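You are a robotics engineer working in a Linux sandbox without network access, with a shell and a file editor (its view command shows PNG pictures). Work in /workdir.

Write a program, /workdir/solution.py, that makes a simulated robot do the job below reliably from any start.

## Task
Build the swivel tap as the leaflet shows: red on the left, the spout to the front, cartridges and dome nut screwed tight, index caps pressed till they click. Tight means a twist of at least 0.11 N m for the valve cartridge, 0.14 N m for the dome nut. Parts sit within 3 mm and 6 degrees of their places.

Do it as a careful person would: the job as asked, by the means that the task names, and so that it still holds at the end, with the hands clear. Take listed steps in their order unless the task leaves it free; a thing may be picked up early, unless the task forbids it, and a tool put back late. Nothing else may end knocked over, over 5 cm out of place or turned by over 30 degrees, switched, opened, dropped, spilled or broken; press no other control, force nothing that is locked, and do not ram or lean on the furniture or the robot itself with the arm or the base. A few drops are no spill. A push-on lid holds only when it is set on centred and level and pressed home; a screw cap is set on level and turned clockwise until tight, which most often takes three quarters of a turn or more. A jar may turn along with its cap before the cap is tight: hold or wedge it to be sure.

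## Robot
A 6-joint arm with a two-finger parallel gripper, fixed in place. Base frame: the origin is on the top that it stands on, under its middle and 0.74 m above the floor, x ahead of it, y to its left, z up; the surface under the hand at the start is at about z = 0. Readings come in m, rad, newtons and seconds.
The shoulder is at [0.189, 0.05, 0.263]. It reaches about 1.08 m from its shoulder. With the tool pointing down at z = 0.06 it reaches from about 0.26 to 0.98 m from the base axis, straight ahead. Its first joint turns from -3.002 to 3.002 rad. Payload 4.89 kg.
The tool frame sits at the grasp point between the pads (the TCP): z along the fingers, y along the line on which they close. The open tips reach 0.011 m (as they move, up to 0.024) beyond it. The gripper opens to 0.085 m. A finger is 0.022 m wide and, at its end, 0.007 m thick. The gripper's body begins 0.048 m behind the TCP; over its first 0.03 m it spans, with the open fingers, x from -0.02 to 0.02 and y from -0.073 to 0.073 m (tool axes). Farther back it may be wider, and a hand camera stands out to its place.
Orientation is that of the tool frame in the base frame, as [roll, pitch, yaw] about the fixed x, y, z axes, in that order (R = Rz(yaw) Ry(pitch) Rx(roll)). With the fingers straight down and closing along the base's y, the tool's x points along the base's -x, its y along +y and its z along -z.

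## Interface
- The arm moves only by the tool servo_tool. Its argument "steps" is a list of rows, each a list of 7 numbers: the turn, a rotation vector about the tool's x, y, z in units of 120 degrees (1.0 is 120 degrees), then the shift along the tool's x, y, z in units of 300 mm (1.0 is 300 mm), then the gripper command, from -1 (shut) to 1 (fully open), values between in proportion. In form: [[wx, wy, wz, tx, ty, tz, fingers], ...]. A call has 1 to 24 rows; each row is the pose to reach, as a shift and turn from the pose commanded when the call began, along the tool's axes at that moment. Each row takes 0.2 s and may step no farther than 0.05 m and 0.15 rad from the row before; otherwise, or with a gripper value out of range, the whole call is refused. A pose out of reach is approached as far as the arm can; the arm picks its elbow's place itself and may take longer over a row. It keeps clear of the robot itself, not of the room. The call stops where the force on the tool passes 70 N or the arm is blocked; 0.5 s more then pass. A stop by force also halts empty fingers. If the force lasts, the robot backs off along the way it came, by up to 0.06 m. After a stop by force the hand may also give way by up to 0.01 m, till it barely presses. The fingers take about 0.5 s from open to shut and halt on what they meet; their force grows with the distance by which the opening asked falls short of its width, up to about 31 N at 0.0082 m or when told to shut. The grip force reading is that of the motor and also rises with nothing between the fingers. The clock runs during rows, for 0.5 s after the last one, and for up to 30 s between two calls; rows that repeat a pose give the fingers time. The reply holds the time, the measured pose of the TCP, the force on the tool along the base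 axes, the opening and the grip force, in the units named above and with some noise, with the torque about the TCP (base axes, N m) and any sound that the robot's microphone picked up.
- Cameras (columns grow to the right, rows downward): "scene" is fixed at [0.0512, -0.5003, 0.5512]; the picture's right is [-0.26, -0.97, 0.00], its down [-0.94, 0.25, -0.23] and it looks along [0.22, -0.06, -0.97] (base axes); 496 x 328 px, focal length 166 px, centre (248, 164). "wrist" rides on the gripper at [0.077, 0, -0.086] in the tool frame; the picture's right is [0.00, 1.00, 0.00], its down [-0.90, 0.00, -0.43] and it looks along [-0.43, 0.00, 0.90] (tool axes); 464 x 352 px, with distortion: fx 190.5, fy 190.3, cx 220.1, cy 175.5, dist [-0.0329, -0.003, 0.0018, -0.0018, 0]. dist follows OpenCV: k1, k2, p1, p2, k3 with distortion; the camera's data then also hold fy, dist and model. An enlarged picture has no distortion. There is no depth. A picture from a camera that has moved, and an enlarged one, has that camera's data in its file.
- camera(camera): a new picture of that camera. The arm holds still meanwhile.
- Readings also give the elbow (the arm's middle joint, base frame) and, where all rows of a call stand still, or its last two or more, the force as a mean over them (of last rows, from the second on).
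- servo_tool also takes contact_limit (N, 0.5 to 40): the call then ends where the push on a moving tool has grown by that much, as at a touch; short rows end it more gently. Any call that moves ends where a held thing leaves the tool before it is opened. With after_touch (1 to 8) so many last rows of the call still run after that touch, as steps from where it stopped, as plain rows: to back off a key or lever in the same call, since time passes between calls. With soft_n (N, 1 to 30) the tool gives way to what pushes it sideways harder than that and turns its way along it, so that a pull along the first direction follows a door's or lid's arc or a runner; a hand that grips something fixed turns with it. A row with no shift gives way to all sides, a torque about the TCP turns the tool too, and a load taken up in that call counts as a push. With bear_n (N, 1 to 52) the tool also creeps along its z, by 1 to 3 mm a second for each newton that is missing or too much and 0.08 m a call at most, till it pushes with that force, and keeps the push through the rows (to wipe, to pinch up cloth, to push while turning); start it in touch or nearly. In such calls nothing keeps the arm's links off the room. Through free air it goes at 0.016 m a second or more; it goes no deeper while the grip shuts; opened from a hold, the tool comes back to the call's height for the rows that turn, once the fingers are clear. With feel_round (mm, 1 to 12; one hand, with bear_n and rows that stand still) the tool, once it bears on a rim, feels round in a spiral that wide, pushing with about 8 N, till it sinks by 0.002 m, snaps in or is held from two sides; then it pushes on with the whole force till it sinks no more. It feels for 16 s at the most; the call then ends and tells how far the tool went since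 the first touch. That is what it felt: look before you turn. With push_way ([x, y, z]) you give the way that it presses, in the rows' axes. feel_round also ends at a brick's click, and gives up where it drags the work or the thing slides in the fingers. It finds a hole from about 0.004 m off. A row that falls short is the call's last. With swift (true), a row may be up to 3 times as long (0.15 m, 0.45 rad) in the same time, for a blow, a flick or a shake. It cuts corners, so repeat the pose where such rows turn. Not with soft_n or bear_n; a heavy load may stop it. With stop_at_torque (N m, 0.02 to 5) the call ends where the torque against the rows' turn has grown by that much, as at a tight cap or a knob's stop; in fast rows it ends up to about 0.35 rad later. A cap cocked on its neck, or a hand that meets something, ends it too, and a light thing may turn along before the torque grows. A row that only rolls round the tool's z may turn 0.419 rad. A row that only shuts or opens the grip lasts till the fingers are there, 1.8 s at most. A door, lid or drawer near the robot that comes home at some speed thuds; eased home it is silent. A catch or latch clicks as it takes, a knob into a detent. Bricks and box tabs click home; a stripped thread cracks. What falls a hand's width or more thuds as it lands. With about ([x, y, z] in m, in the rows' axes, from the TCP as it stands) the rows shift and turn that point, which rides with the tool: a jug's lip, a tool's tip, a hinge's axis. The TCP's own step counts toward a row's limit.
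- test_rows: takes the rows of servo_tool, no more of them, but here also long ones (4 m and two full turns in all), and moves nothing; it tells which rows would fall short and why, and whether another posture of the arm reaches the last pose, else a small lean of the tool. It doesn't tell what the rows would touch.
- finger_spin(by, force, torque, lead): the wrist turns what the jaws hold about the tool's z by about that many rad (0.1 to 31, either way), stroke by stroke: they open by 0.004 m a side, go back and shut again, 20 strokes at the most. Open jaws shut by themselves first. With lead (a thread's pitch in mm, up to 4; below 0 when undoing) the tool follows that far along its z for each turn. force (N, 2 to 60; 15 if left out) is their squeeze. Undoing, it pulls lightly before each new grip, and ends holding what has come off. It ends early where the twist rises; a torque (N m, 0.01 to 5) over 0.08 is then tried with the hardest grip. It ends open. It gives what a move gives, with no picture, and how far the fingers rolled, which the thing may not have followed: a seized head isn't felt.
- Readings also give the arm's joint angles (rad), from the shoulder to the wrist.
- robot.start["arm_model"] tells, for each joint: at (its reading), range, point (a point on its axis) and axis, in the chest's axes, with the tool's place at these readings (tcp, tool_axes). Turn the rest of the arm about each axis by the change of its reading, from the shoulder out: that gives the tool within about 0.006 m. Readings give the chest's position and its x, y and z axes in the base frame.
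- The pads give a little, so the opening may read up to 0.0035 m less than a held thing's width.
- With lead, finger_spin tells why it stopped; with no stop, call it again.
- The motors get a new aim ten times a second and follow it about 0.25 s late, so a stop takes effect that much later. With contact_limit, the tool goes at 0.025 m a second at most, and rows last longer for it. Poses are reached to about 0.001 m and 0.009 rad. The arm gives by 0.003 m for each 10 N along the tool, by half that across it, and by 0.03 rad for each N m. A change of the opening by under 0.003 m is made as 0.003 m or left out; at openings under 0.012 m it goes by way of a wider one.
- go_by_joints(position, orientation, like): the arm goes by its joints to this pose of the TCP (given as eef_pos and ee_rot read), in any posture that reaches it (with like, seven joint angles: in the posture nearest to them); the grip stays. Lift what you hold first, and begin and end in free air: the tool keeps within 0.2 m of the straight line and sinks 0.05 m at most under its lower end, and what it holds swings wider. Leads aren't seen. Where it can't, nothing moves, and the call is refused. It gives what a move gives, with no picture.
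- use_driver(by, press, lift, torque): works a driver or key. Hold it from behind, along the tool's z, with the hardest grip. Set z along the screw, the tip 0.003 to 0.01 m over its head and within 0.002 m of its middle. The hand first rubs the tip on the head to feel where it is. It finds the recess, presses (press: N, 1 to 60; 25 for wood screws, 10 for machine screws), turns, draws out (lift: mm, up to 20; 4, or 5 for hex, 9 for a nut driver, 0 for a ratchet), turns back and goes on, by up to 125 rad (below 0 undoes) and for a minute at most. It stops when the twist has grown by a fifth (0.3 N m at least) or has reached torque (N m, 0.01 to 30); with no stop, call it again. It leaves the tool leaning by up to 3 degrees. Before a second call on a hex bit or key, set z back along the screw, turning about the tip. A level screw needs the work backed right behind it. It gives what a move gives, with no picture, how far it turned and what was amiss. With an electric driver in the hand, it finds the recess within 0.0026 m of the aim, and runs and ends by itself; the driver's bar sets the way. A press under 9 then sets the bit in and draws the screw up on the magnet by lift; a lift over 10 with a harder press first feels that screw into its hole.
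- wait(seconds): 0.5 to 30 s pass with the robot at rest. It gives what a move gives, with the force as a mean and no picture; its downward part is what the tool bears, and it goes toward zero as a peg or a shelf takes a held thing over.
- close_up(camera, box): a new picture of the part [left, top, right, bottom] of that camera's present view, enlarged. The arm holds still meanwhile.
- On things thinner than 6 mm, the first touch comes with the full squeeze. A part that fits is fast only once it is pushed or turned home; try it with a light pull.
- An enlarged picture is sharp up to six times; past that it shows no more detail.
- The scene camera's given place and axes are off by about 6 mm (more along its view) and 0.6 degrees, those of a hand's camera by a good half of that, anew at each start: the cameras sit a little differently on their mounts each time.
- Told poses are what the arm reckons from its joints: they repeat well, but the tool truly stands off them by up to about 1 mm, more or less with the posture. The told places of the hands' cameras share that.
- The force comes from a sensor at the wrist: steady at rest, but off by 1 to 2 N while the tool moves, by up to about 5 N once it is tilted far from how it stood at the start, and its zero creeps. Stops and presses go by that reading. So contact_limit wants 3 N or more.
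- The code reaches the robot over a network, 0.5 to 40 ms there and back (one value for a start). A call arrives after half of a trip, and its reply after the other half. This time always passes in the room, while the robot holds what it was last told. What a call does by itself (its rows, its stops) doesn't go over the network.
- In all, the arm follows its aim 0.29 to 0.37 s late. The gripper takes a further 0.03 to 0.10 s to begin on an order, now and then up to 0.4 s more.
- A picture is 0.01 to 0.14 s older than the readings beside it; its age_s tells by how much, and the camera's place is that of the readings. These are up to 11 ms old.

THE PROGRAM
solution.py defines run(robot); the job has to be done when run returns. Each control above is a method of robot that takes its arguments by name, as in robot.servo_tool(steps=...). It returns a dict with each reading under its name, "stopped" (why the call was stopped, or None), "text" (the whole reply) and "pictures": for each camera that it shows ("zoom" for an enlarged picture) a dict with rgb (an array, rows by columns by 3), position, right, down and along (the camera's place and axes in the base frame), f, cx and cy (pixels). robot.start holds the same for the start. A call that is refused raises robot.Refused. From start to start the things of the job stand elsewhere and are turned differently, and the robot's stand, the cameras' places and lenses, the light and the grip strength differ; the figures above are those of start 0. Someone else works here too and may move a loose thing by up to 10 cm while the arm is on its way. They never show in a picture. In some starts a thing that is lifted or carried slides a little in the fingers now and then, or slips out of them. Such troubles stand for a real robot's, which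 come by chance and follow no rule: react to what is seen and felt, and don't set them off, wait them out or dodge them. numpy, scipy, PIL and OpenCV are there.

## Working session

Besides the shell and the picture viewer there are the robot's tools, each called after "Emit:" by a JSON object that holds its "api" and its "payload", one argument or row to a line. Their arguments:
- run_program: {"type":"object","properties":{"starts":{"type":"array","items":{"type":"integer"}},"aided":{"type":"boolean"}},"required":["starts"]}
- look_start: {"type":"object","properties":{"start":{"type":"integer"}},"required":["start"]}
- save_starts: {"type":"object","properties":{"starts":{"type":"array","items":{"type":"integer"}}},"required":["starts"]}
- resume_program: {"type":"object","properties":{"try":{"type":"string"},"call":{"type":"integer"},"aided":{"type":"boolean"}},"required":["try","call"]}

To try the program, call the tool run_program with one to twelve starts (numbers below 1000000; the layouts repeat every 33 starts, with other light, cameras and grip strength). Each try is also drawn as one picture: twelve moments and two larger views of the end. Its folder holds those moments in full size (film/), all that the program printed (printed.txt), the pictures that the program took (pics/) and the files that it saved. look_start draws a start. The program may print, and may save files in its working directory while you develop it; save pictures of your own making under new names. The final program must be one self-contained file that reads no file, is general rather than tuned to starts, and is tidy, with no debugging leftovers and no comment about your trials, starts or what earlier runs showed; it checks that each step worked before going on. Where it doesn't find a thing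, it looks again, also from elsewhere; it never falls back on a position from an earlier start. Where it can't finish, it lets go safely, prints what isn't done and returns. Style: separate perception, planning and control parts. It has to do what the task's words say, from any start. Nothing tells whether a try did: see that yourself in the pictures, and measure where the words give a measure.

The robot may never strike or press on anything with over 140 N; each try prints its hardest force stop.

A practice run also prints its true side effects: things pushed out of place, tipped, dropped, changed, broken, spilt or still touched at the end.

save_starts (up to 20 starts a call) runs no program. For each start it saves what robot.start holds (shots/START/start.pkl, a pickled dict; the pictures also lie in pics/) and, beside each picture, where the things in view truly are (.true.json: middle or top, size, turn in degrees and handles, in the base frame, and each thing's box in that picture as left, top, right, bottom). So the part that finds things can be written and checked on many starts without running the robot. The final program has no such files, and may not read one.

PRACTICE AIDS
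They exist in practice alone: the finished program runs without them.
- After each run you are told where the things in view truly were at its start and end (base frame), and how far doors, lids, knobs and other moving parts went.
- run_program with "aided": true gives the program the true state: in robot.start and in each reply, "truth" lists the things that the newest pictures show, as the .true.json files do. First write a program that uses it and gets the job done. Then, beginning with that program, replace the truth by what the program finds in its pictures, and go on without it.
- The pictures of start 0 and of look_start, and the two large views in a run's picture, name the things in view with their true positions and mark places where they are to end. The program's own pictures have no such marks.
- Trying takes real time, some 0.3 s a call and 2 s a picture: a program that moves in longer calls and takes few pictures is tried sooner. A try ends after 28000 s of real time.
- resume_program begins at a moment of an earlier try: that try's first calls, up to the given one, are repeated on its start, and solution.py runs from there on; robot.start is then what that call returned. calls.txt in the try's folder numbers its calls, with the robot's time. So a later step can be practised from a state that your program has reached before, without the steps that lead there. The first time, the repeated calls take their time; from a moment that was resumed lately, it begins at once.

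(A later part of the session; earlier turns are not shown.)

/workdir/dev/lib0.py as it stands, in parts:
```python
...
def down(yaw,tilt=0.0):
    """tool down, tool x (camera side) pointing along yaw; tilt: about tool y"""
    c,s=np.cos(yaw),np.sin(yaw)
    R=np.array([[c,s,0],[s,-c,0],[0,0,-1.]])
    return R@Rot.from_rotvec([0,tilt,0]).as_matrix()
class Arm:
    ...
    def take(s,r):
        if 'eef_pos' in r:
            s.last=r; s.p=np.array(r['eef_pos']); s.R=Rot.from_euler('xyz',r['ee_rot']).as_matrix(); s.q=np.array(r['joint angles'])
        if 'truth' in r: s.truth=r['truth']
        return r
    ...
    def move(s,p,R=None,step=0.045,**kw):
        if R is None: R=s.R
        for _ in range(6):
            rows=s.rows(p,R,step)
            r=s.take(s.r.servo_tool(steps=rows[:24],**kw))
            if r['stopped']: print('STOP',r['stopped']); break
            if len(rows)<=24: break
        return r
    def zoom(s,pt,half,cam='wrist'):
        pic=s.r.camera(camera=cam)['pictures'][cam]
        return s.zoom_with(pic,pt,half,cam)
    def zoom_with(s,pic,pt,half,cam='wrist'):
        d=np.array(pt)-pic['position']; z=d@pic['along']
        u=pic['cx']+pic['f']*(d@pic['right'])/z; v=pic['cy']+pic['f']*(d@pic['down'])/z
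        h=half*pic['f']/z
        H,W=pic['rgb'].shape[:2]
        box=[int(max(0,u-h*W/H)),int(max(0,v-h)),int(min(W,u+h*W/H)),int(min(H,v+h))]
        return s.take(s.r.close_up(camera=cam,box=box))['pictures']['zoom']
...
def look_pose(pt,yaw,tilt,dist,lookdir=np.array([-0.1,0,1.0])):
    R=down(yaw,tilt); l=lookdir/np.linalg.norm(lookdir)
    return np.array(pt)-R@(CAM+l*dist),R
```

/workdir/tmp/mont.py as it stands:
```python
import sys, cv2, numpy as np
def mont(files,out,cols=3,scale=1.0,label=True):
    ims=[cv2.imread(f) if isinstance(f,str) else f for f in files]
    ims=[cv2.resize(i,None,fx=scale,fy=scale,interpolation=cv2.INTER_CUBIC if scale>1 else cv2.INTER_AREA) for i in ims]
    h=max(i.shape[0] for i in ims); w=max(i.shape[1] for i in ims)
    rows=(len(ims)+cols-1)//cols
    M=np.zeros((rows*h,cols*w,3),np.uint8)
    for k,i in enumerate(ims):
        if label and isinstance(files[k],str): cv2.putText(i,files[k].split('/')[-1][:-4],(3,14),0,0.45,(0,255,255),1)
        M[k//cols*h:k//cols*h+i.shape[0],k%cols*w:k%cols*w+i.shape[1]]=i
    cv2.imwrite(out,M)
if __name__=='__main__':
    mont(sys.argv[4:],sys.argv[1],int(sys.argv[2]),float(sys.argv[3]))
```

Emit:
{"api": "run_program", "payload": {
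  "starts": [5]
}}

```text
start 5: the program ran to its end; ended at 25 s after 48 calls; force stops 0; side effects: none; picture: runs/005_start5/film.png
truly, at the start (base frame, m): base ring middle [0.113, 0.356, 0.005], turned 105.0 degrees; valve shroud middle [0.137, 0.67, 0.015], turned 118.0 degrees; fluted handle middle [0.432, 0.811, 0.012], turned -98.0 degrees; base ring middle [0.355, 0.792, 0.005], turned -119.0 degrees; valve shroud middle [0.404, 0.509, 0.015], turned 26.0 degrees; fluted handle middle [0.343, 0.684, 0.012], turned 37.0 degrees; bearing ring middle [0.162, 0.81, 0.005], turned 152.0 degrees; swivel spout middle [0.364, 0.155, 0.048], turned -37.0 degrees; valve cartridge middle [0.359, 0.272, 0.041], turned -58.0 degrees; index cap middle [0.338, 0.527, 0.006], turned -71.0 degrees; valve cartridge middle [0.33, 0.318, 0.041], turned -58.0 degrees; index cap middle [0.338, 0.453, 0.006], turned -82.0 degrees; dome nut middle [0.181, 0.373, 0.01], turned -126.0 degrees; peg stand middle [0.37, 0.255, 0.027], turned -58.0 degrees; leaflet middle [0.588, 0.545, 0.133], turned -91.0 degrees
truly, at the end (base frame, m): base ring middle [0.113, 0.356, 0.005], turned 105.0 degrees; valve shroud middle [0.137, 0.67, 0.015], turned 118.0 degrees; fluted handle middle [0.432, 0.811, 0.012], turned -98.0 degrees; base ring middle [0.355, 0.792, 0.005], turned -119.0 degrees; valve shroud middle [0.404, 0.509, 0.015], turned 26.0 degrees; fluted handle middle [0.343, 0.684, 0.012], turned 37.0 degrees; bearing ring middle [0.162, 0.81, 0.005], turned 152.0 degrees; swivel spout middle [0.364, 0.155, 0.048], turned -37.0 degrees; valve cartridge middle [0.359, 0.272, 0.041], turned -58.0 degrees; valve cartridge middle [0.33, 0.318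, 0.041], turned -58.0 degrees; dome nut middle [0.181, 0.373, 0.01], turned -126.0 degrees
0 [0.297 0.55  0.214]
1 [0.21441239 0.55       0.19996459]
2 [0.22  0.473 0.214]
3 [0.14643909 0.52724494 0.214     ]
4 [0.10835298 0.55       0.1816456 ]
5 [0.05086648 0.55       0.15963369]
```

```bash
cd /workdir; ls runs/005_start5; cat > tmp/showpk.py <<'EOF'
import sys,pickle,cv2,re
sys.path.insert(0,'/workdir/tmp')
from mont import mont
P=pickle.load(open(sys.argv[1],'rb'))
ims=[]
for k,p in P.items():
    if re.fullmatch(sys.argv[4],k):
        im=p['rgb'][:,:,::-1].copy(); cv2.putText(im,k,(3,14),0,0.5,(0,255,255),1); ims.append(im)
mont(ims,'/workdir/tmp/a.png',int(sys.argv[2]),float(sys.argv[3]))
EOF
python3 tmp/showpk.py $(find runs/005_start5 -name body5.pkl) 4 1 'body[0345].*'
```

```text
body5.pkl
calls.txt
film
film.png
pics
printed.txt
solution.py
```

View /workdir/tmp/a.png

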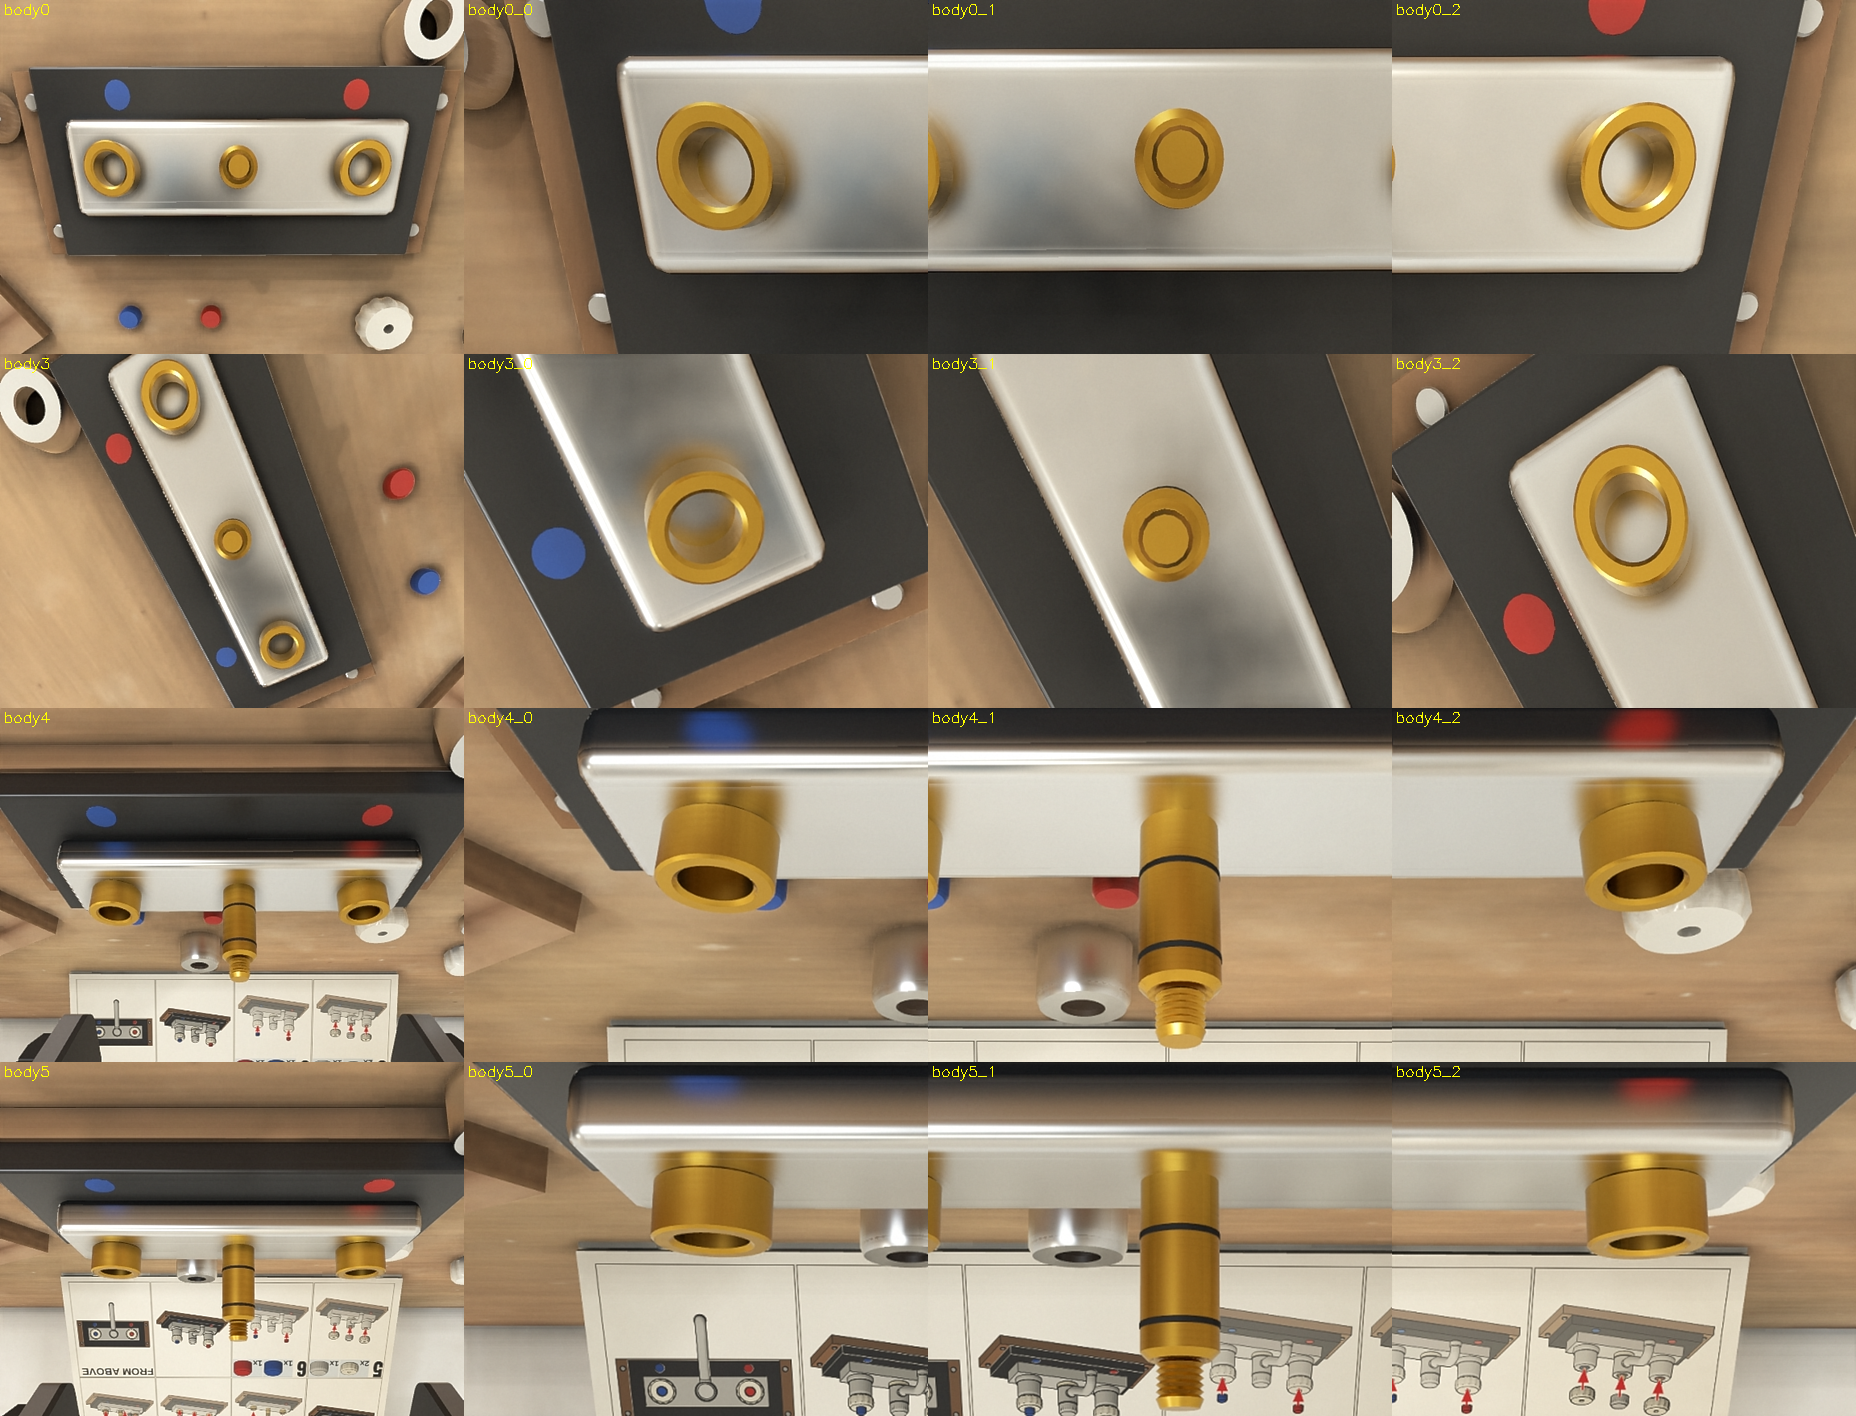

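```bash
cd /workdir; cat dev/lib0.py > solution.py; cat >> solution.py <<'EOF'
def run(robot):
    a=Arm(robot)
    pics={}
    def go(p,R):
        a.move([a.p[0],a.p[1],max(a.p[2],0.25)]); a.move([p[0],p[1],max(p[2],0.25)],R); a.move(p,R)
    for i,t in enumerate(robot.start['truth']):
        if t['name'] in('leaflet','peg stand'): continue
        if i in (3,4,5,11): continue
        c=np.array(t['centre']); n=t['name'].split()[-1]+str(i)
        p,R=look_pose(c,np.pi,0,0.2,np.array([0,0,1.0]))
        go(p,R)
        pics[n+'_top']=a.zoom(c,0.035 if 'spout' not in n else 0.09)
    for n,c,yaw,half in [('cartA',[0.359,0.272,0.041],np.radians(32+180-360),0.045),('spout',[0.364,0.155,0.048],np.radians(-37+180),0.085),('stand',[0.37,0.255,0.03],np.radians(32+180-360),0.1),
         ('nut',[0.181,0.373,0.01],np.pi*0.9,0.03),('shroud',[0.137,0.67,0.015],np.pi,0.03),('bear',[0.162,0.81,0.005],np.pi,0.03),('ring',[0.113,0.356,0.005],np.pi*0.9,0.03),('handle',[0.432,0.811,0.012],np.pi*1.15,0.03),('cap',[0.338,0.453,0.006],np.pi*1.3,0.03)]:
        p,R=look_pose(c,yaw,-0.9,0.24,np.array([-0.2,0,1.0]))
        if np.hypot(*p[:2])<0.3:
            p,R=look_pose(c,yaw+np.pi,-0.7,0.27,np.array([-0.2,0,1.0]))
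        print(n,p)
        if n in('spout','nut','ring'): 
            yaw=np.radians({'spout':-37,'nut':20,'ring':20}[n]); p,R=look_pose(c,yaw,-0.75,0.26,np.array([-0.2,0,1.0])); print('  ',p)
        try:
            a.move([a.p[0],a.p[1],max(a.p[2],0.3)])
            a.take(robot.go_by_joints(position=[p[0],p[1],0.3],orientation=list(Rot.from_matrix(R).as_euler('xyz'))))
            a.move(p,R)
            pics[n+'_side']=a.zoom(c,half)
        except robot.Refused as e: print(e)
    pickle.dump(pics,open('parts5.pkl','wb'))
EOF
```

```text
(no output)
```

Emit:
{"api": "run_program", "payload": {
  "starts": [5],
  "aided": true
}}

```text
start 5: the program ran to its end; ended at 91 s after 84 calls; force stops 0; side effects: none; picture: runs/006_start5/film.png
truly, at the start (base frame, m): base ring middle [0.113, 0.356, 0.005], turned 105.0 degrees; valve shroud middle [0.137, 0.67, 0.015], turned 118.0 degrees; fluted handle middle [0.432, 0.811, 0.012], turned -98.0 degrees; base ring middle [0.355, 0.792, 0.005], turned -119.0 degrees; valve shroud middle [0.404, 0.509, 0.015], turned 26.0 degrees; fluted handle middle [0.343, 0.684, 0.012], turned 37.0 degrees; bearing ring middle [0.162, 0.81, 0.005], turned 152.0 degrees; swivel spout middle [0.364, 0.155, 0.048], turned -37.0 degrees; valve cartridge middle [0.359, 0.272, 0.041], turned -58.0 degrees; index cap middle [0.338, 0.527, 0.006], turned -71.0 degrees; valve cartridge middle [0.33, 0.318, 0.041], turned -58.0 degrees; index cap middle [0.338, 0.453, 0.006], turned -82.0 degrees; dome nut middle [0.181, 0.373, 0.01], turned -126.0 degrees; peg stand middle [0.37, 0.255, 0.027], turned -58.0 degrees; leaflet middle [0.588, 0.545, 0.133], turned -91.0 degrees
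truly, at the end (base frame, m): base ring middle [0.113, 0.356, 0.005], turned 105.0 degrees; valve shroud middle [0.137, 0.67, 0.015], turned 118.0 degrees; fluted handle middle [0.432, 0.811, 0.012], turned -98.0 degrees; base ring middle [0.355, 0.792, 0.005], turned -119.0 degrees; valve shroud middle [0.404, 0.509, 0.015], turned 26.0 degrees; fluted handle middle [0.343, 0.684, 0.012], turned 37.0 degrees; bearing ring middle [0.162, 0.81, 0.005], turned 152.0 degrees; index cap middle [0.338, 0.527, 0.006], turned -71.0 degrees; valve cartridge middle [0.33, 0.318, 0.041], turned -58.0 degrees; index cap middle [0.338, 0.453, 0.006], turned -82.0 degrees; dome nut middle [0.181, 0.373, 0.01], turned -126.0 degrees; peg stand middle [0.37, 0.255, 0.027], turned -58.0 degrees; leaflet middle [0.588, 0.545, 0.133], turned -91.0 degrees
cartA [0.2755729  0.21986896 0.15727748]
it found no way there; nothing moved
spout [0.28543389 0.21420381 0.16427748]
   [0.44077479 0.09714605 0.18934884]
stand [0.2865729  0.20286896 0.14627748]
it found no way there; nothing moved
nut [0.0874394  0.40339968 0.12627748]
   [0.27133495 0.40587923 0.15134884]
shroud [0.03862457 0.67       0.13127748]
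bear [0.06362457 0.81       0.12127748]
ring [0.0194394  0.38639968 0.12127748]
   [0.20333495 0.38887923 0.14634884]
handle [0.34434685 0.76633849 0.12827748]
cap [0.28017637 0.3734126  0.12227748]
```

```bash
cd /workdir; python3 tmp/showpk.py runs/006_start5/parts5.pkl 4 1 '.*'
```

```text
(no output)
```

View /workdir/tmp/a.png

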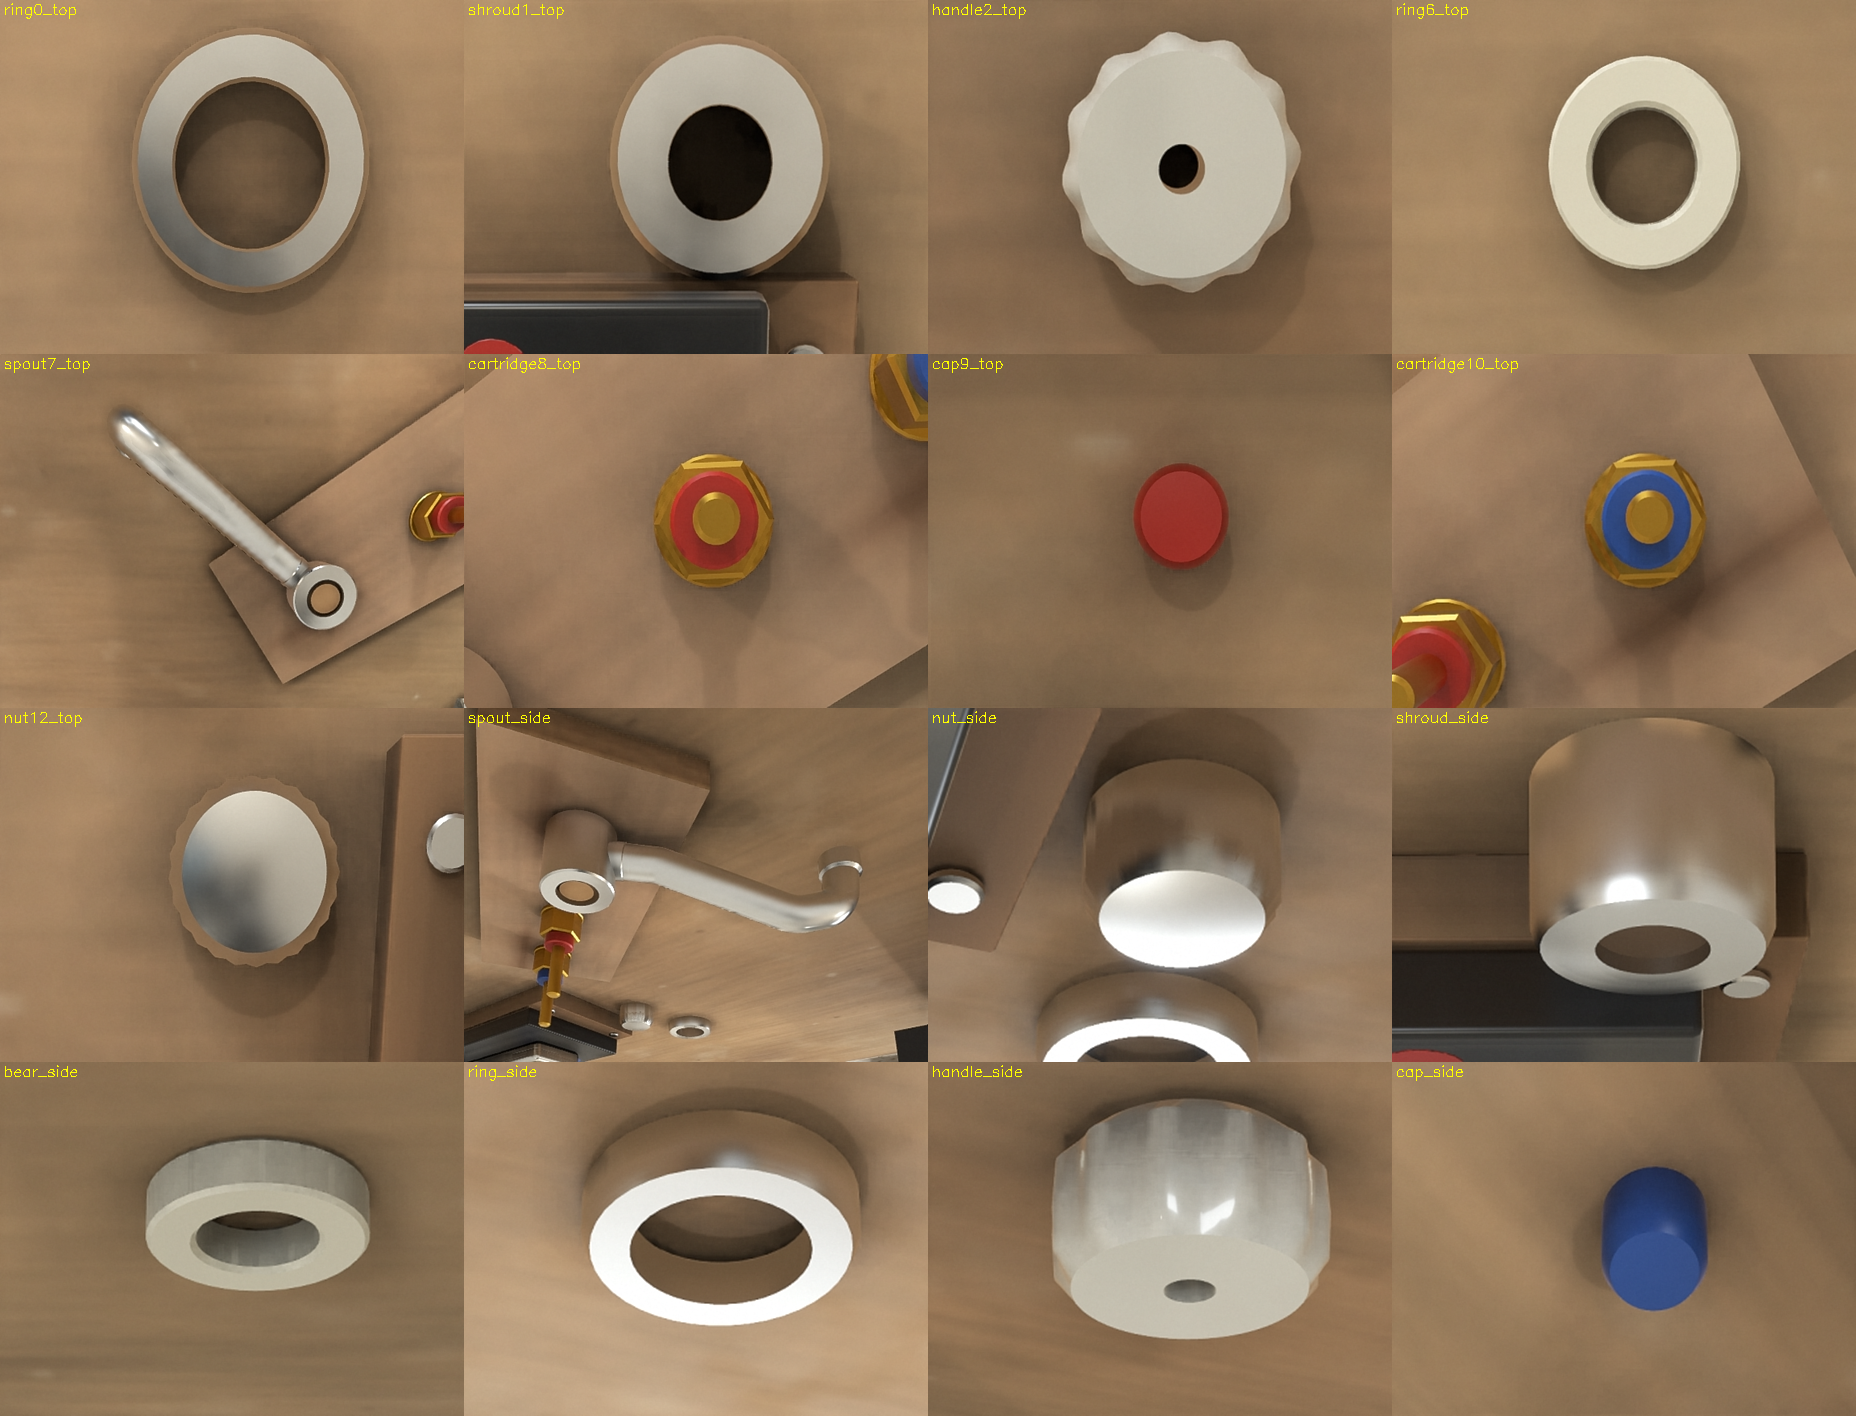

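```bash
cd /workdir; cat > dev/vis0.py <<'EOF'
import numpy as np, cv2, pickle
from scipy.ndimage import map_coordinates, gaussian_filter
def project(pic,P):
    d=np.asarray(P,float)-pic['position']
    z=d@pic['along']; x=d@pic['right']/z; y=d@pic['down']/z
    if 'dist' in pic:
        k1,k2,p1,p2,k3=pic['dist']; r2=x*x+y*y; s=1+k1*r2+k2*r2**2+k3*r2**3
        x,y=x*s+2*p1*x*y+p2*(r2+2*x*x), y*s+p1*(r2+2*y*y)+2*p2*x*y
    return np.stack([pic['cx']+pic['f']*x,pic['cy']+pic.get('fy',pic['f'])*y],-1)
def ray(pic,u,v):
    x=(u-pic['cx'])/pic['f']; y=(v-pic['cy'])/pic.get('fy',pic['f'])
    return pic['right']*x+pic['down']*y+pic['along']
def onz(pic,u,v,z):
    d=ray(pic,u,v); return pic['position']+d*(z-pic['position'][2])/d[2]
def ortho(pic,c,half,res,ex=(1,0,0),ey=(0,1,0)):
    n=int(round(half/res)); g=np.arange(-n,n+1)*res
    P=np.array(c)+g[None,:,None]*np.array(ex)-g[:,None,None]*np.array(ey)
    uv=project(pic,P).astype(np.float32)-0.5
    return cv2.remap(pic['rgb'],uv[...,0],uv[...,1],cv2.INTER_CUBIC)
def grid(im,half,res,step=0.005):
    im=im[:,:,::-1].copy(); n=im.shape[0]//2
    for k in range(-int(half/step),int(half/step)+1):
        p=int(round(n+k*step/res)); o=im.copy()
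        cv2.line(o,(p,0),(p,im.shape[0]),(0,255,0),1); cv2.line(o,(0,p),(im.shape[1],p),(0,255,0),1)
        im=cv2.addWeighted(o,0.35 if k%2==0 else 0.12,im,0.65 if k%2==0 else 0.88,0)
        if k%2==0:
            cv2.putText(im,str(int(round(k*step*1000))),(p+1,10),0,0.35,(255,255,0),1); cv2.putText(im,str(int(round(-k*step*1000))),(0,p-1),0,0.35,(255,255,0),1)
    return im
EOF
cat > tmp/g1.py <<'EOF'
import sys; sys.path[:0]=['/workdir/dev','/workdir/tmp']
from vis0 import *; from mont import mont
B=pickle.load(open('runs/005_start5/body5.pkl','rb'))
def tri(obs):
    A=np.zeros((3,3)); b=np.zeros(3)
    for p,u,v in obs:
        d=ray(p,u,v); d/=np.linalg.norm(d); M=np.eye(3)-np.outer(d,d); A+=M; b+=M@p['position']
    return np.linalg.solve(A,b)
print('blue socket',tri([(B['body0_0'],715-464,166),(B['body3_0'],705-464,527-354),(B['body4_0'],716-464,883-708),(B['body5_0'],711-464,1240-1062)]))
print('red socket',tri([(B['body0_2'],1639-1392,166),(B['body3_2'],1631-1392,514-354),(B['body4_2'],1646-1392,881-708),(B['body5_2'],1649-1392,1242-1062)]))
print('post',tri([(B['body0_1'],1180-928,157),(B['body3_1'],1166-928,539-354),(B['body4_1'],1180-928,1040-708),(B['body5_1'],1180-928,1404-1062)]))
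print('blue dot',tri([(B['body0'],117,95),(B['body3'],226,657-354),(B['body4'],101,816-708),(B['body5'],99,1186-1062)]))
print('red dot',tri([(B['body0'],356,94),(B['body3'],119,448-354),(B['body4'],377,815-708),(B['body5'],379,1186-1062)]))
ims=[]
for k,y in [('body5_0',0.475),('body5_1',0.55)]:
    ims.append(grid(ortho(B[k],[0.22,y,0.08],0.045,0.00013,(0,1,0),(0,0,1)),0.045,0.00013))
ims.append(grid(ortho(B['body0'],[0.22,0.55,0.03],0.16,0.00047,(0,-1,0),(1,0,0)),0.16,0.00047,0.01))
ims.append(grid(ortho(B['body0_0'],[0.22,0.475,0.07],0.03,0.0000867,(0,-1,0),(1,0,0)),0.03,0.0000867))
mont(ims,'tmp/a.png',2)
EOF
python3 tmp/g1.py
```

```text
blue socket [0.2184103  0.47690386 0.06922213]
red socket [0.21776401 0.63121777 0.06901724]
post [0.21826178 0.55359861 0.11173337]
blue dot [0.1747842  0.47650853 0.03206457]
red dot [0.17399937 0.63051917 0.03196566]
```

View /workdir/tmp/a.png

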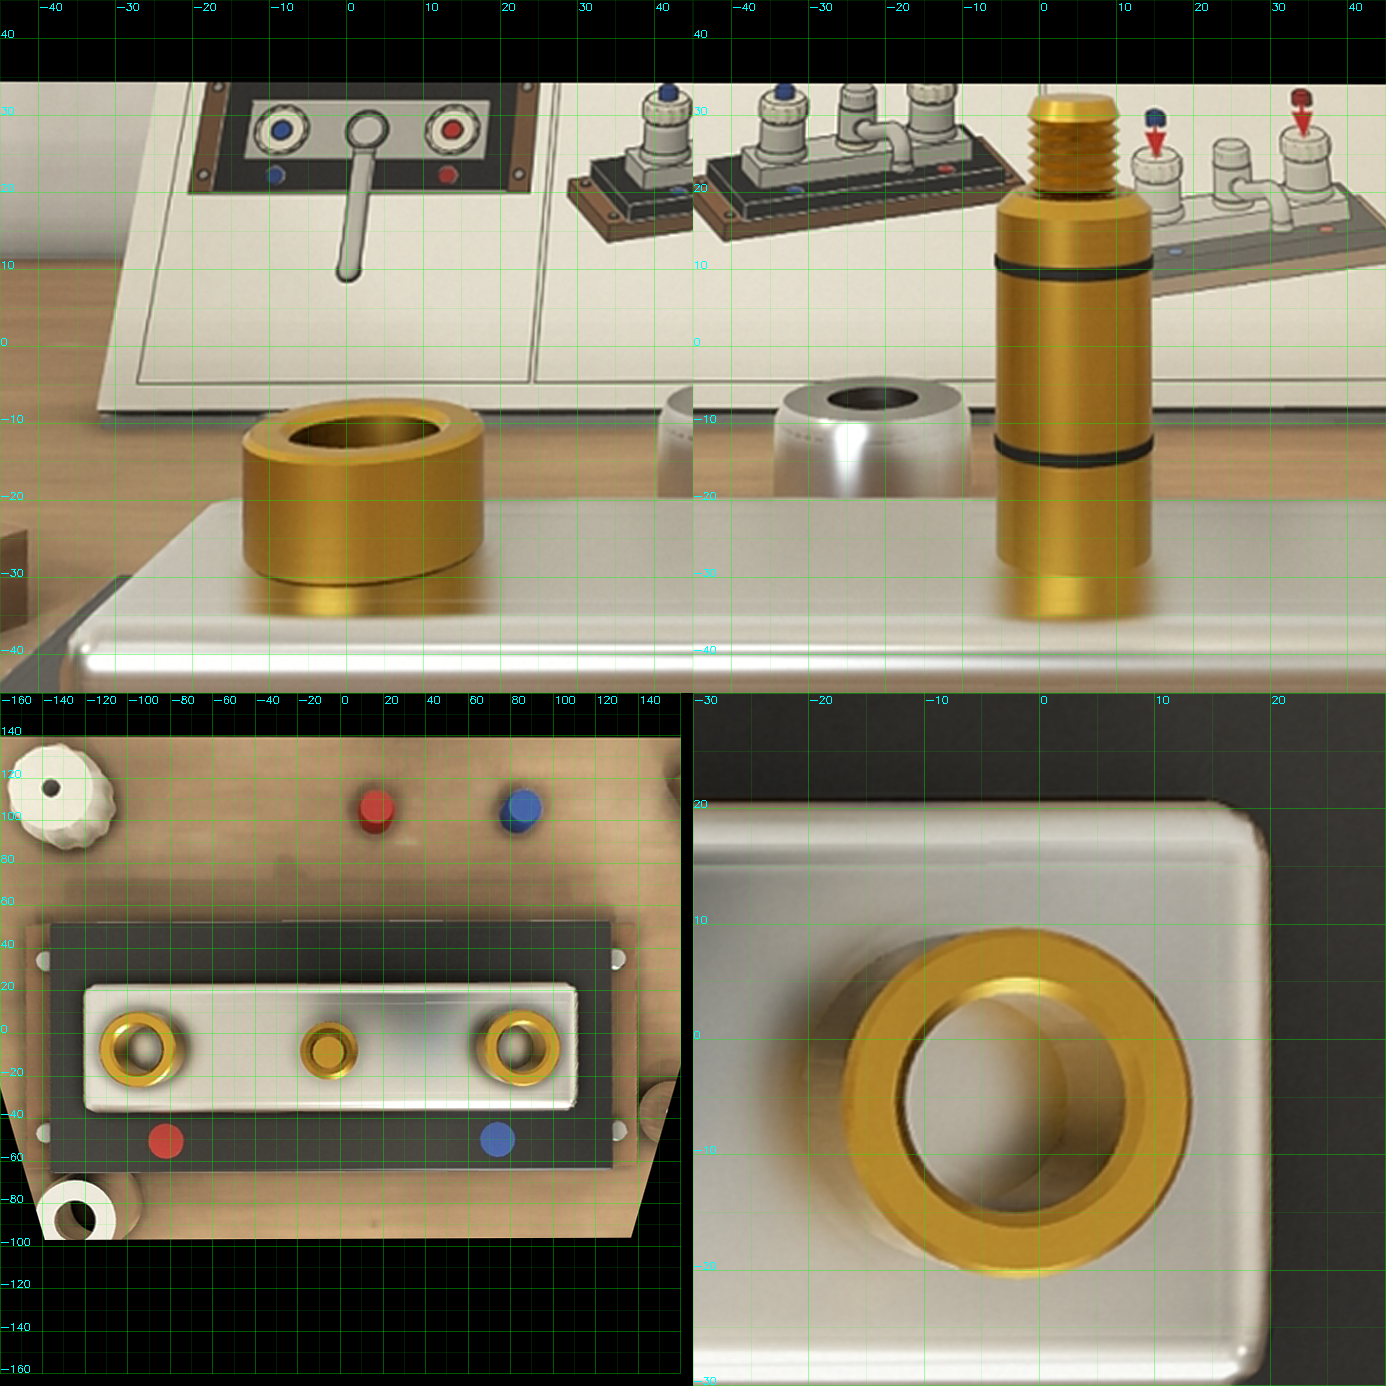

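```bash
cd /workdir; cat dev/lib0.py > solution.py; cat >> solution.py <<'EOF'
def run(robot):
    a=Arm(robot)
    pics={}
    B=np.array([0.216,0.554,0.05])
    def go(p,R):
        for k in range(3):
            a.move(p,R)
            e=a.p-p; w=Rot.from_matrix(R.T@a.R).as_rotvec()
            print('  err',np.round(e*1000,2),np.round(w*1000,1))
    i=0
    az=np.arctan2(B[1],B[0])
    a.move([B[0],B[1],0.3],down(az+np.pi))
    for z,off,ys in [(0.16,(0,0),[0,-1.2,-2.4,-1.2,1.2,2.4]),(0.28,(0,0),[2.4,1.2,0,-1.2,-2.4]),(0.16,(0,0.076),[-2.4,-1.2,0,1.2,2.4]),(0.16,(0,-0.076),[2.4,1.2,0,-1.2,-2.4])]:
        for y in ys:
            p=np.array([B[0]+off[0],B[1]+off[1],z]); go(p,down(az+np.pi+y))
            pic=robot.camera(camera='wrist')['pictures']['wrist']
            pic['q']=a.q; pic['p']=a.p; pic['R']=a.R
            pics[f'full{i}']=pic
            try: pics[f'body{i}']=a.zoom_with(pic,B+[-0.015,0,0.01],0.11)
            except robot.Refused as e: print(e)
            i+=1
    pickle.dump(pics,open('cal5.pkl','wb'))
EOF
```

```text
(no output)
```

Emit:
{"api": "run_program", "payload": {
  "starts": [5],
  "aided": true
}}

```text
start 5: the program ran to its end; ended at 91 s after 106 calls; force stops 0; side effects: none; picture: runs/007_start5/film.png
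truly, at the start (base frame, m): base ring middle [0.113, 0.356, 0.005], turned 105.0 degrees; valve shroud middle [0.137, 0.67, 0.015], turned 118.0 degrees; fluted handle middle [0.432, 0.811, 0.012], turned -98.0 degrees; base ring middle [0.355, 0.792, 0.005], turned -119.0 degrees; valve shroud middle [0.404, 0.509, 0.015], turned 26.0 degrees; fluted handle middle [0.343, 0.684, 0.012], turned 37.0 degrees; bearing ring middle [0.162, 0.81, 0.005], turned 152.0 degrees; swivel spout middle [0.364, 0.155, 0.048], turned -37.0 degrees; valve cartridge middle [0.359, 0.272, 0.041], turned -58.0 degrees; index cap middle [0.338, 0.527, 0.006], turned -71.0 degrees; valve cartridge middle [0.33, 0.318, 0.041], turned -58.0 degrees; index cap middle [0.338, 0.453, 0.006], turned -82.0 degrees; dome nut middle [0.181, 0.373, 0.01], turned -126.0 degrees; peg stand middle [0.37, 0.255, 0.027], turned -58.0 degrees; leaflet middle [0.588, 0.545, 0.133], turned -91.0 degrees
truly, at the end (base frame, m): base ring middle [0.113, 0.356, 0.005], turned 105.0 degrees; valve shroud middle [0.137, 0.67, 0.015], turned 118.0 degrees; fluted handle middle [0.432, 0.811, 0.012], turned -98.0 degrees; base ring middle [0.355, 0.792, 0.005], turned -119.0 degrees; valve shroud middle [0.404, 0.509, 0.015], turned 26.0 degrees; fluted handle middle [0.343, 0.684, 0.012], turned 37.0 degrees; bearing ring middle [0.162, 0.81, 0.005], turned 152.0 degrees; swivel spout middle [0.364, 0.155, 0.048], turned -37.0 degrees; valve cartridge middle [0.359, 0.272, 0.041], turned -58.0 degrees; index cap middle [0.338, 0.527, 0.006], turned -71.0 degrees; valve cartridge middle [0.33, 0.318, 0.041], turned -58.0 degrees; index cap middle [0.338, 0.453, 0.006], turned -82.0 degrees; dome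 nut middle [0.181, 0.373, 0.01], turned -126.0 degrees; peg stand middle [0.37, 0.255, 0.027], turned -58.0 degrees; leaflet middle [0.588, 0.545, 0.133], turned -91.0 degrees
  err [-0.2 -0.4  0.6] [-5.6  0.  -0.6]
  err [-0.5  0.4 -0.3] [ 4.6 -2.   0.4]
  err [ 0.6 -0.3  0.2] [-3.6 -0.   0.4]
  err [-0.2 -0.2  0.2] [-1.6  0.  -1.4]
  err [-0.2 -0.2  0.2] [-1.6  0.  -2.6]
  err [ 0.1  0.6 -1. ] [6.6 3.  5.6]
  err [0.  0.2 0.2] [-3.6 -4.  -3.4]
  err [0.  0.2 0.1] [5.6 2.  3.6]
  err [-0.2 -1.   0.2] [-6.6  4.  -5.4]
  err [0.1 0.1 0.2] [-0.4  0.  -0.4]
  err [0.  0.1 0. ] [-0.4 -0.   0.6]
  err [0.  0.1 0. ] [-0.4 -0.   0.6]
  err [ 0.1  0.2 -0.2] [-0.6  3.   0.4]
  err [ 0.1  0.2 -0.2] [-0.6  3.   2.4]
  err [ 0.2  0.2 -0.2] [-5.6 -5.   2.4]
  err [-0.1 -0.8  0.2] [ 1.6 -0.  -3.6]
  err [0.  0.2 0.3] [ 1.6 -0.  -3.6]
  err [-0.1  0.2  0.2] [-1.6  5.   3.4]
  err [0.  0.3 0. ] [ 0.6 -3.  -5.6]
  err [-0.2 -0.6 -0.2] [-0.6 -3.   3.4]
  err [ 0.   0.4 -0.2] [-7.6  3.   3.5]
  err [-0.1  0.2 -0.2] [ 1.6 -5.  -0.6]
  err [ 0.   0.2 -0.2] [ 1.6 -5.  -2.6]
  err [-0.3  0.   0.8] [ 5.6  1.  -2.6]
  err [ 0.7 -0.1 -0.5] [3.6 5.  6.4]
  err [-0.6  0.   0.5] [ 3.6  5.  -1.6]
  err [ 0.4 -0.3 -0.5] [-7.6 -2.  -2.6]
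  err [-0.2 -0.2  0.2] [-4.6 -1.   2.6]
  err [-0.1  0.   0.5] [3.6 0.  2.6]
  err [-0.2  0.  -0.8] [ 3.6 -0.  -6.6]
  err [0.1 0.3 0.7] [-5.6  2.   3.6]
  err [ 0.1  0.2 -0.4] [-3.6  2.   3.6]
  err [ 0.  -0.6 -0.3] [ 8.6 -0.  -5.4]
  err [ 0.3  0.2 -0.3] [-1.6 -4.   3.6]
  err [0.4 0.2 0.6] [-1.6 -2.  -5.4]
  err [ 0.2  0.4 -0.5] [4.6 3.  3.6]
  err [-0.3 -0.1  0. ] [-3.6  0.  -1.4]
  err [-0.3 -0.1 -0.1] [-3.6 -0.   0.6]
  err [-0.1 -0.3  1. ] [5.6 2.  0.6]
  err [ 0.2  0.  -0.5] [ 0.6 -3.  -3.6]
  err [ 0.1 -0.2  0.3] [ 0.4 -3.  -1.6]
  err [ 0.2 -0.1  0.2] [1.6 5.  7.4]
  err [-0.2  0.  -0.2] [ 0.6  2.  -0.6]
  err [-0.2  0.  -0.1] [ 0.6  2.  -0.6]
  err [-0.2  0.  -0.1] [ 0.6  2.  -0.6]
  err [-0.3  0.1 -0.4] [ 3.6 -0.  -1.6]
  err [ 0.8 -0.5  0.6] [3.6 0.  0.4]
  err [-0.2  0.8 -0.6] [ 3.6 -2.   0.4]
  err [-0.3 -0.4  1. ] [-3.6  3.   0.4]
  err [ 0.7  0.2 -0.4] [-6.6 -0.   0.4]
  err [-0.7  0.5  0.7] [5.6 0.  0.4]
  err [-0.1 -0.5 -0.4] [-0.6 -2.   1.4]
  err [-0.1 -0.5 -0.4] [-0.6 -2.  -0.6]
  err [0.1 0.5 0.6] [-0.6 -2.  -0.6]
  err [0.  0.2 0.3] [1.6 0.  0.4]
  err [0.  0.3 0.3] [ 1.6 -0.  -1.6]
  err [ 0.7 -0.6 -0.7] [ 1.6 -0.  -1.6]
  err [ 0.  -0.5  0. ] [ 3.6 -2.  -1.6]
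  err [-0.1  0.5  0.1] [ 3.6 -2.  -2.6]
  err [-0.3 -0.3  0.1] [-4.6  5.   4.6]
  err [ 0.   0.2 -0.4] [-3.6  4.  -3.4]
  err [-0.1  0.2  0.6] [ 1.6 -3.   4.6]
  err [ 0.   0.3 -0.8] [ 1.6 -3.  -4.4]
```

```bash
cd /workdir; cat dev/lib0.py > solution.py; cat >> solution.py <<'EOF'
def run(robot):
    a=Arm(robot)
    B=np.array([0.216,0.554,0.2])
    az=np.arctan2(B[1],B[0])
    R=down(az+np.pi)
    a.move(B,R)
    cp=B.copy()
    def rep(tag):
        print(tag,'t',a.last['t'],'err',np.round(R.T@(a.p-cp)*1000,1),np.round(Rot.from_matrix(R.T@a.R).as_rotvec()*1000,1),np.round(a.q*1000).astype(int)[[0,1,3,4,5,6]])
    rep('arrive')
    for k in range(4):
        a.take(robot.wait(seconds=0.5)); rep('wait')
    for k in range(3):
        a.take(robot.servo_tool(steps=[[0,0,0,0,0,0,1]])); rep('zero')
    for ax in range(3):
        for s in [0.3]*6+[-0.3]*6:
            d=np.zeros(3); d[ax]=s/1000
            a.take(robot.servo_tool(steps=[[0,0,0,*(d/0.3),1]])); cp=cp+R@d; rep(f'step{ax} {s}')
    for s in [10,10,-10,-10,30,-30]:
        d=np.array([0,0,s/1000])
        a.take(robot.servo_tool(steps=[[0,0,0,*(d/0.3*k/5),1] for k in range(1,6)])); cp=cp+R@d; rep(f'z {s}')
    for s in [10,10,-10,-10,30,-30]:
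        d=np.array([0,0,s/1000])
        a.take(robot.servo_tool(steps=[[0,0,0,*(d/0.3*k/5),1] for k in range(1,6)],contact_limit=5)); cp=cp+R@d; rep(f'zc {s}')
    print(a.last['text'])
EOF
```

```text
(no output)
```

Emit:
{"api": "run_program", "payload": {
  "starts": [5],
  "aided": true
}}

```text
start 5: the program ran to its end; ended at 62 s after 56 calls; force stops 0; side effects: none; picture: runs/008_start5/film.png
truly, at the start (base frame, m): base ring middle [0.113, 0.356, 0.005], turned 105.0 degrees; valve shroud middle [0.137, 0.67, 0.015], turned 118.0 degrees; fluted handle middle [0.432, 0.811, 0.012], turned -98.0 degrees; base ring middle [0.355, 0.792, 0.005], turned -119.0 degrees; valve shroud middle [0.404, 0.509, 0.015], turned 26.0 degrees; fluted handle middle [0.343, 0.684, 0.012], turned 37.0 degrees; bearing ring middle [0.162, 0.81, 0.005], turned 152.0 degrees; swivel spout middle [0.364, 0.155, 0.048], turned -37.0 degrees; valve cartridge middle [0.359, 0.272, 0.041], turned -58.0 degrees; index cap middle [0.338, 0.527, 0.006], turned -71.0 degrees; valve cartridge middle [0.33, 0.318, 0.041], turned -58.0 degrees; index cap middle [0.338, 0.453, 0.006], turned -82.0 degrees; dome nut middle [0.181, 0.373, 0.01], turned -126.0 degrees; peg stand middle [0.37, 0.255, 0.027], turned -58.0 degrees; leaflet middle [0.588, 0.545, 0.133], turned -91.0 degrees
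truly, at the end (base frame, m): base ring middle [0.113, 0.356, 0.005], turned 105.0 degrees; valve shroud middle [0.137, 0.67, 0.015], turned 118.0 degrees; fluted handle middle [0.432, 0.811, 0.012], turned -98.0 degrees; base ring middle [0.355, 0.792, 0.005], turned -119.0 degrees; valve shroud middle [0.404, 0.509, 0.015], turned 26.0 degrees; fluted handle middle [0.343, 0.684, 0.012], turned 37.0 degrees; bearing ring middle [0.162, 0.81, 0.005], turned 152.0 degrees; swivel spout middle [0.364, 0.155, 0.048], turned -37.0 degrees; index cap middle [0.338, 0.527, 0.006], turned -71.0 degrees; valve cartridge middle [0.33, 0.318, 0.041], turned -58.0 degrees; index cap middle [0.338, 0.453, 0.006], turned -82.0 degrees; dome nut middle [0.181, 0.373, 0.01], turned -126.0 degrees; leaflet middle [0.588, 0.545, 0.133], turned -91.0 degrees; peg stand middle [0.37, 0.255, 0.027], turned -58.0 degrees
 [-1.6 -2.  -0.6] [1061  328 1847 2176 1567 -138]
step2 0.3 t 31.3 err [-0.   0.4 -0.8] [-1.6 -2.  -0.6] [1061  328 1847 2176 1567 -138]
step2 0.3 t 32.2 err [-0.1  0.5 -0.2] [-1.6 -2.  -0.6] [1061  330 1848 2178 1567 -138]
step2 0.3 t 33.1 err [-0.1  0.5 -0.5] [-1.6 -2.  -0.6] [1061  330 1848 2178 1567 -138]
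step2 0.3 t 34.0 err [-0.1  0.5 -0.8] [-1.6 -2.  -0.6] [1061  330 1848 2178 1567 -138]
step2 0.3 t 34.9 err [-0.1  0.5 -0.1] [-1.6 -2.  -0.6] [1061  332 1850 2182 1567 -138]
step2 0.3 t 35.8 err [-0.1  0.5 -0.4] [-1.6 -2.  -0.6] [1061  332 1850 2182 1567 -138]
step2 -0.3 t 36.6 err [-0.1  0.5 -0.1] [-1.6 -2.  -0.6] [1061  332 1850 2182 1567 -138]
step2 -0.3 t 37.5 err [-0.   0.4 -0.6] [-1.6 -2.  -0.6] [1061  330 1848 2178 1567 -138]
step2 -0.3 t 38.4 err [-0.1  0.5  0. ] [-1.6 -2.  -0.6] [1061  330 1848 2180 1567 -138]
step2 -0.3 t 39.3 err [-0.1  0.5  0.2] [-1.6 -2.  -0.6] [1061  330 1848 2180 1567 -138]
step2 -0.3 t 40.2 err [-0.1  0.4 -0.6] [-1.6 -2.  -0.6] [1061  328 1848 2176 1567 -138]
step2 -0.3 t 41.1 err [-0.2  0.4 -0.3] [-1.6 -2.  -0.6] [1061  328 1848 2176 1567 -138]
z 10 t 42.7 err [-0.2  0.4 -0.6] [-3.6  0.  -0.6] [1061  342 1857 2201 1567 -138]
z 10 t 44.4 err [-0.2  0.5 -0.3] [-3.6  0.  -0.6] [1061  358 1868 2227 1567 -138]
z -10 t 46.1 err [-0.7  0.5 -0.2] [-1.6  0.  -0.6] [1061  344 1857 2201 1567 -138]
z -10 t 47.8 err [-0.5  0.2 -0.4] [-1.6 -2.  -0.6] [1061  330 1847 2176 1567 -138]
z 30 t 49.5 err [0.2 0.2 0. ] [-3.6  0.  -0.6] [1061  374 1880 2251 1567 -138]
z -30 t 51.2 err [0.3 0.1 0.1] [-1.6 -2.  -0.6] [1061  328 1848 2178 1567 -138]
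zc 10 t 52.9 err [ 0.2  0.3 -0.5] [-3.6  0.  -0.6] [1061  342 1859 2201 1567 -138]
zc 10 t 54.5 err [0.1 0.3 0.1] [-3.6  0.  -0.6] [1061  358 1869 2227 1567 -138]
zc -10 t 56.2 err [-0.1  0.3  0. ] [-1.6 -2.  -0.6] [1061  344 1859 2203 1567 -138]
zc -10 t 57.9 err [-0.2  0.2  0.1] [-1.6 -2.  -0.6] [1061  328 1848 2176 1567 -138]
zc 30 t 59.8 err [-0.2  0.4 -0.2] [-3.6  0.  -0.6] [1061  374 1878 2251 1567 -138]
zc -30 t 61.7 err [ 0.   0.1 -0.6] [-1.6 -2.  -0.6] [1061  328 1847 2176 1567 -138]
t: 61.7
eef_pos: [0.2159, 0.554, 0.2006]
ee_rot: [3.14, 0.002, -1.942]
force: [0.2, 0.2, -0.4]
ft_torque: [-0.03, 0.06, -0.02]
opening: 0.0851
grip_force: 0.1
joint angles: [1.061, 0.328, 0.0, 1.847, 2.176, 1.567, -0.138]
elbow: [0.121, 0.123, 0.665]
joints allow a turn about the tool's z of: [3.142, -2.793]
chest position: [-0.0, -0.0001, 0.263]
chest axes: [[1.0, 0.0, 0.0], [0.0, 1.0, 0.0], [0.0, 0.0, 1.0]]
```

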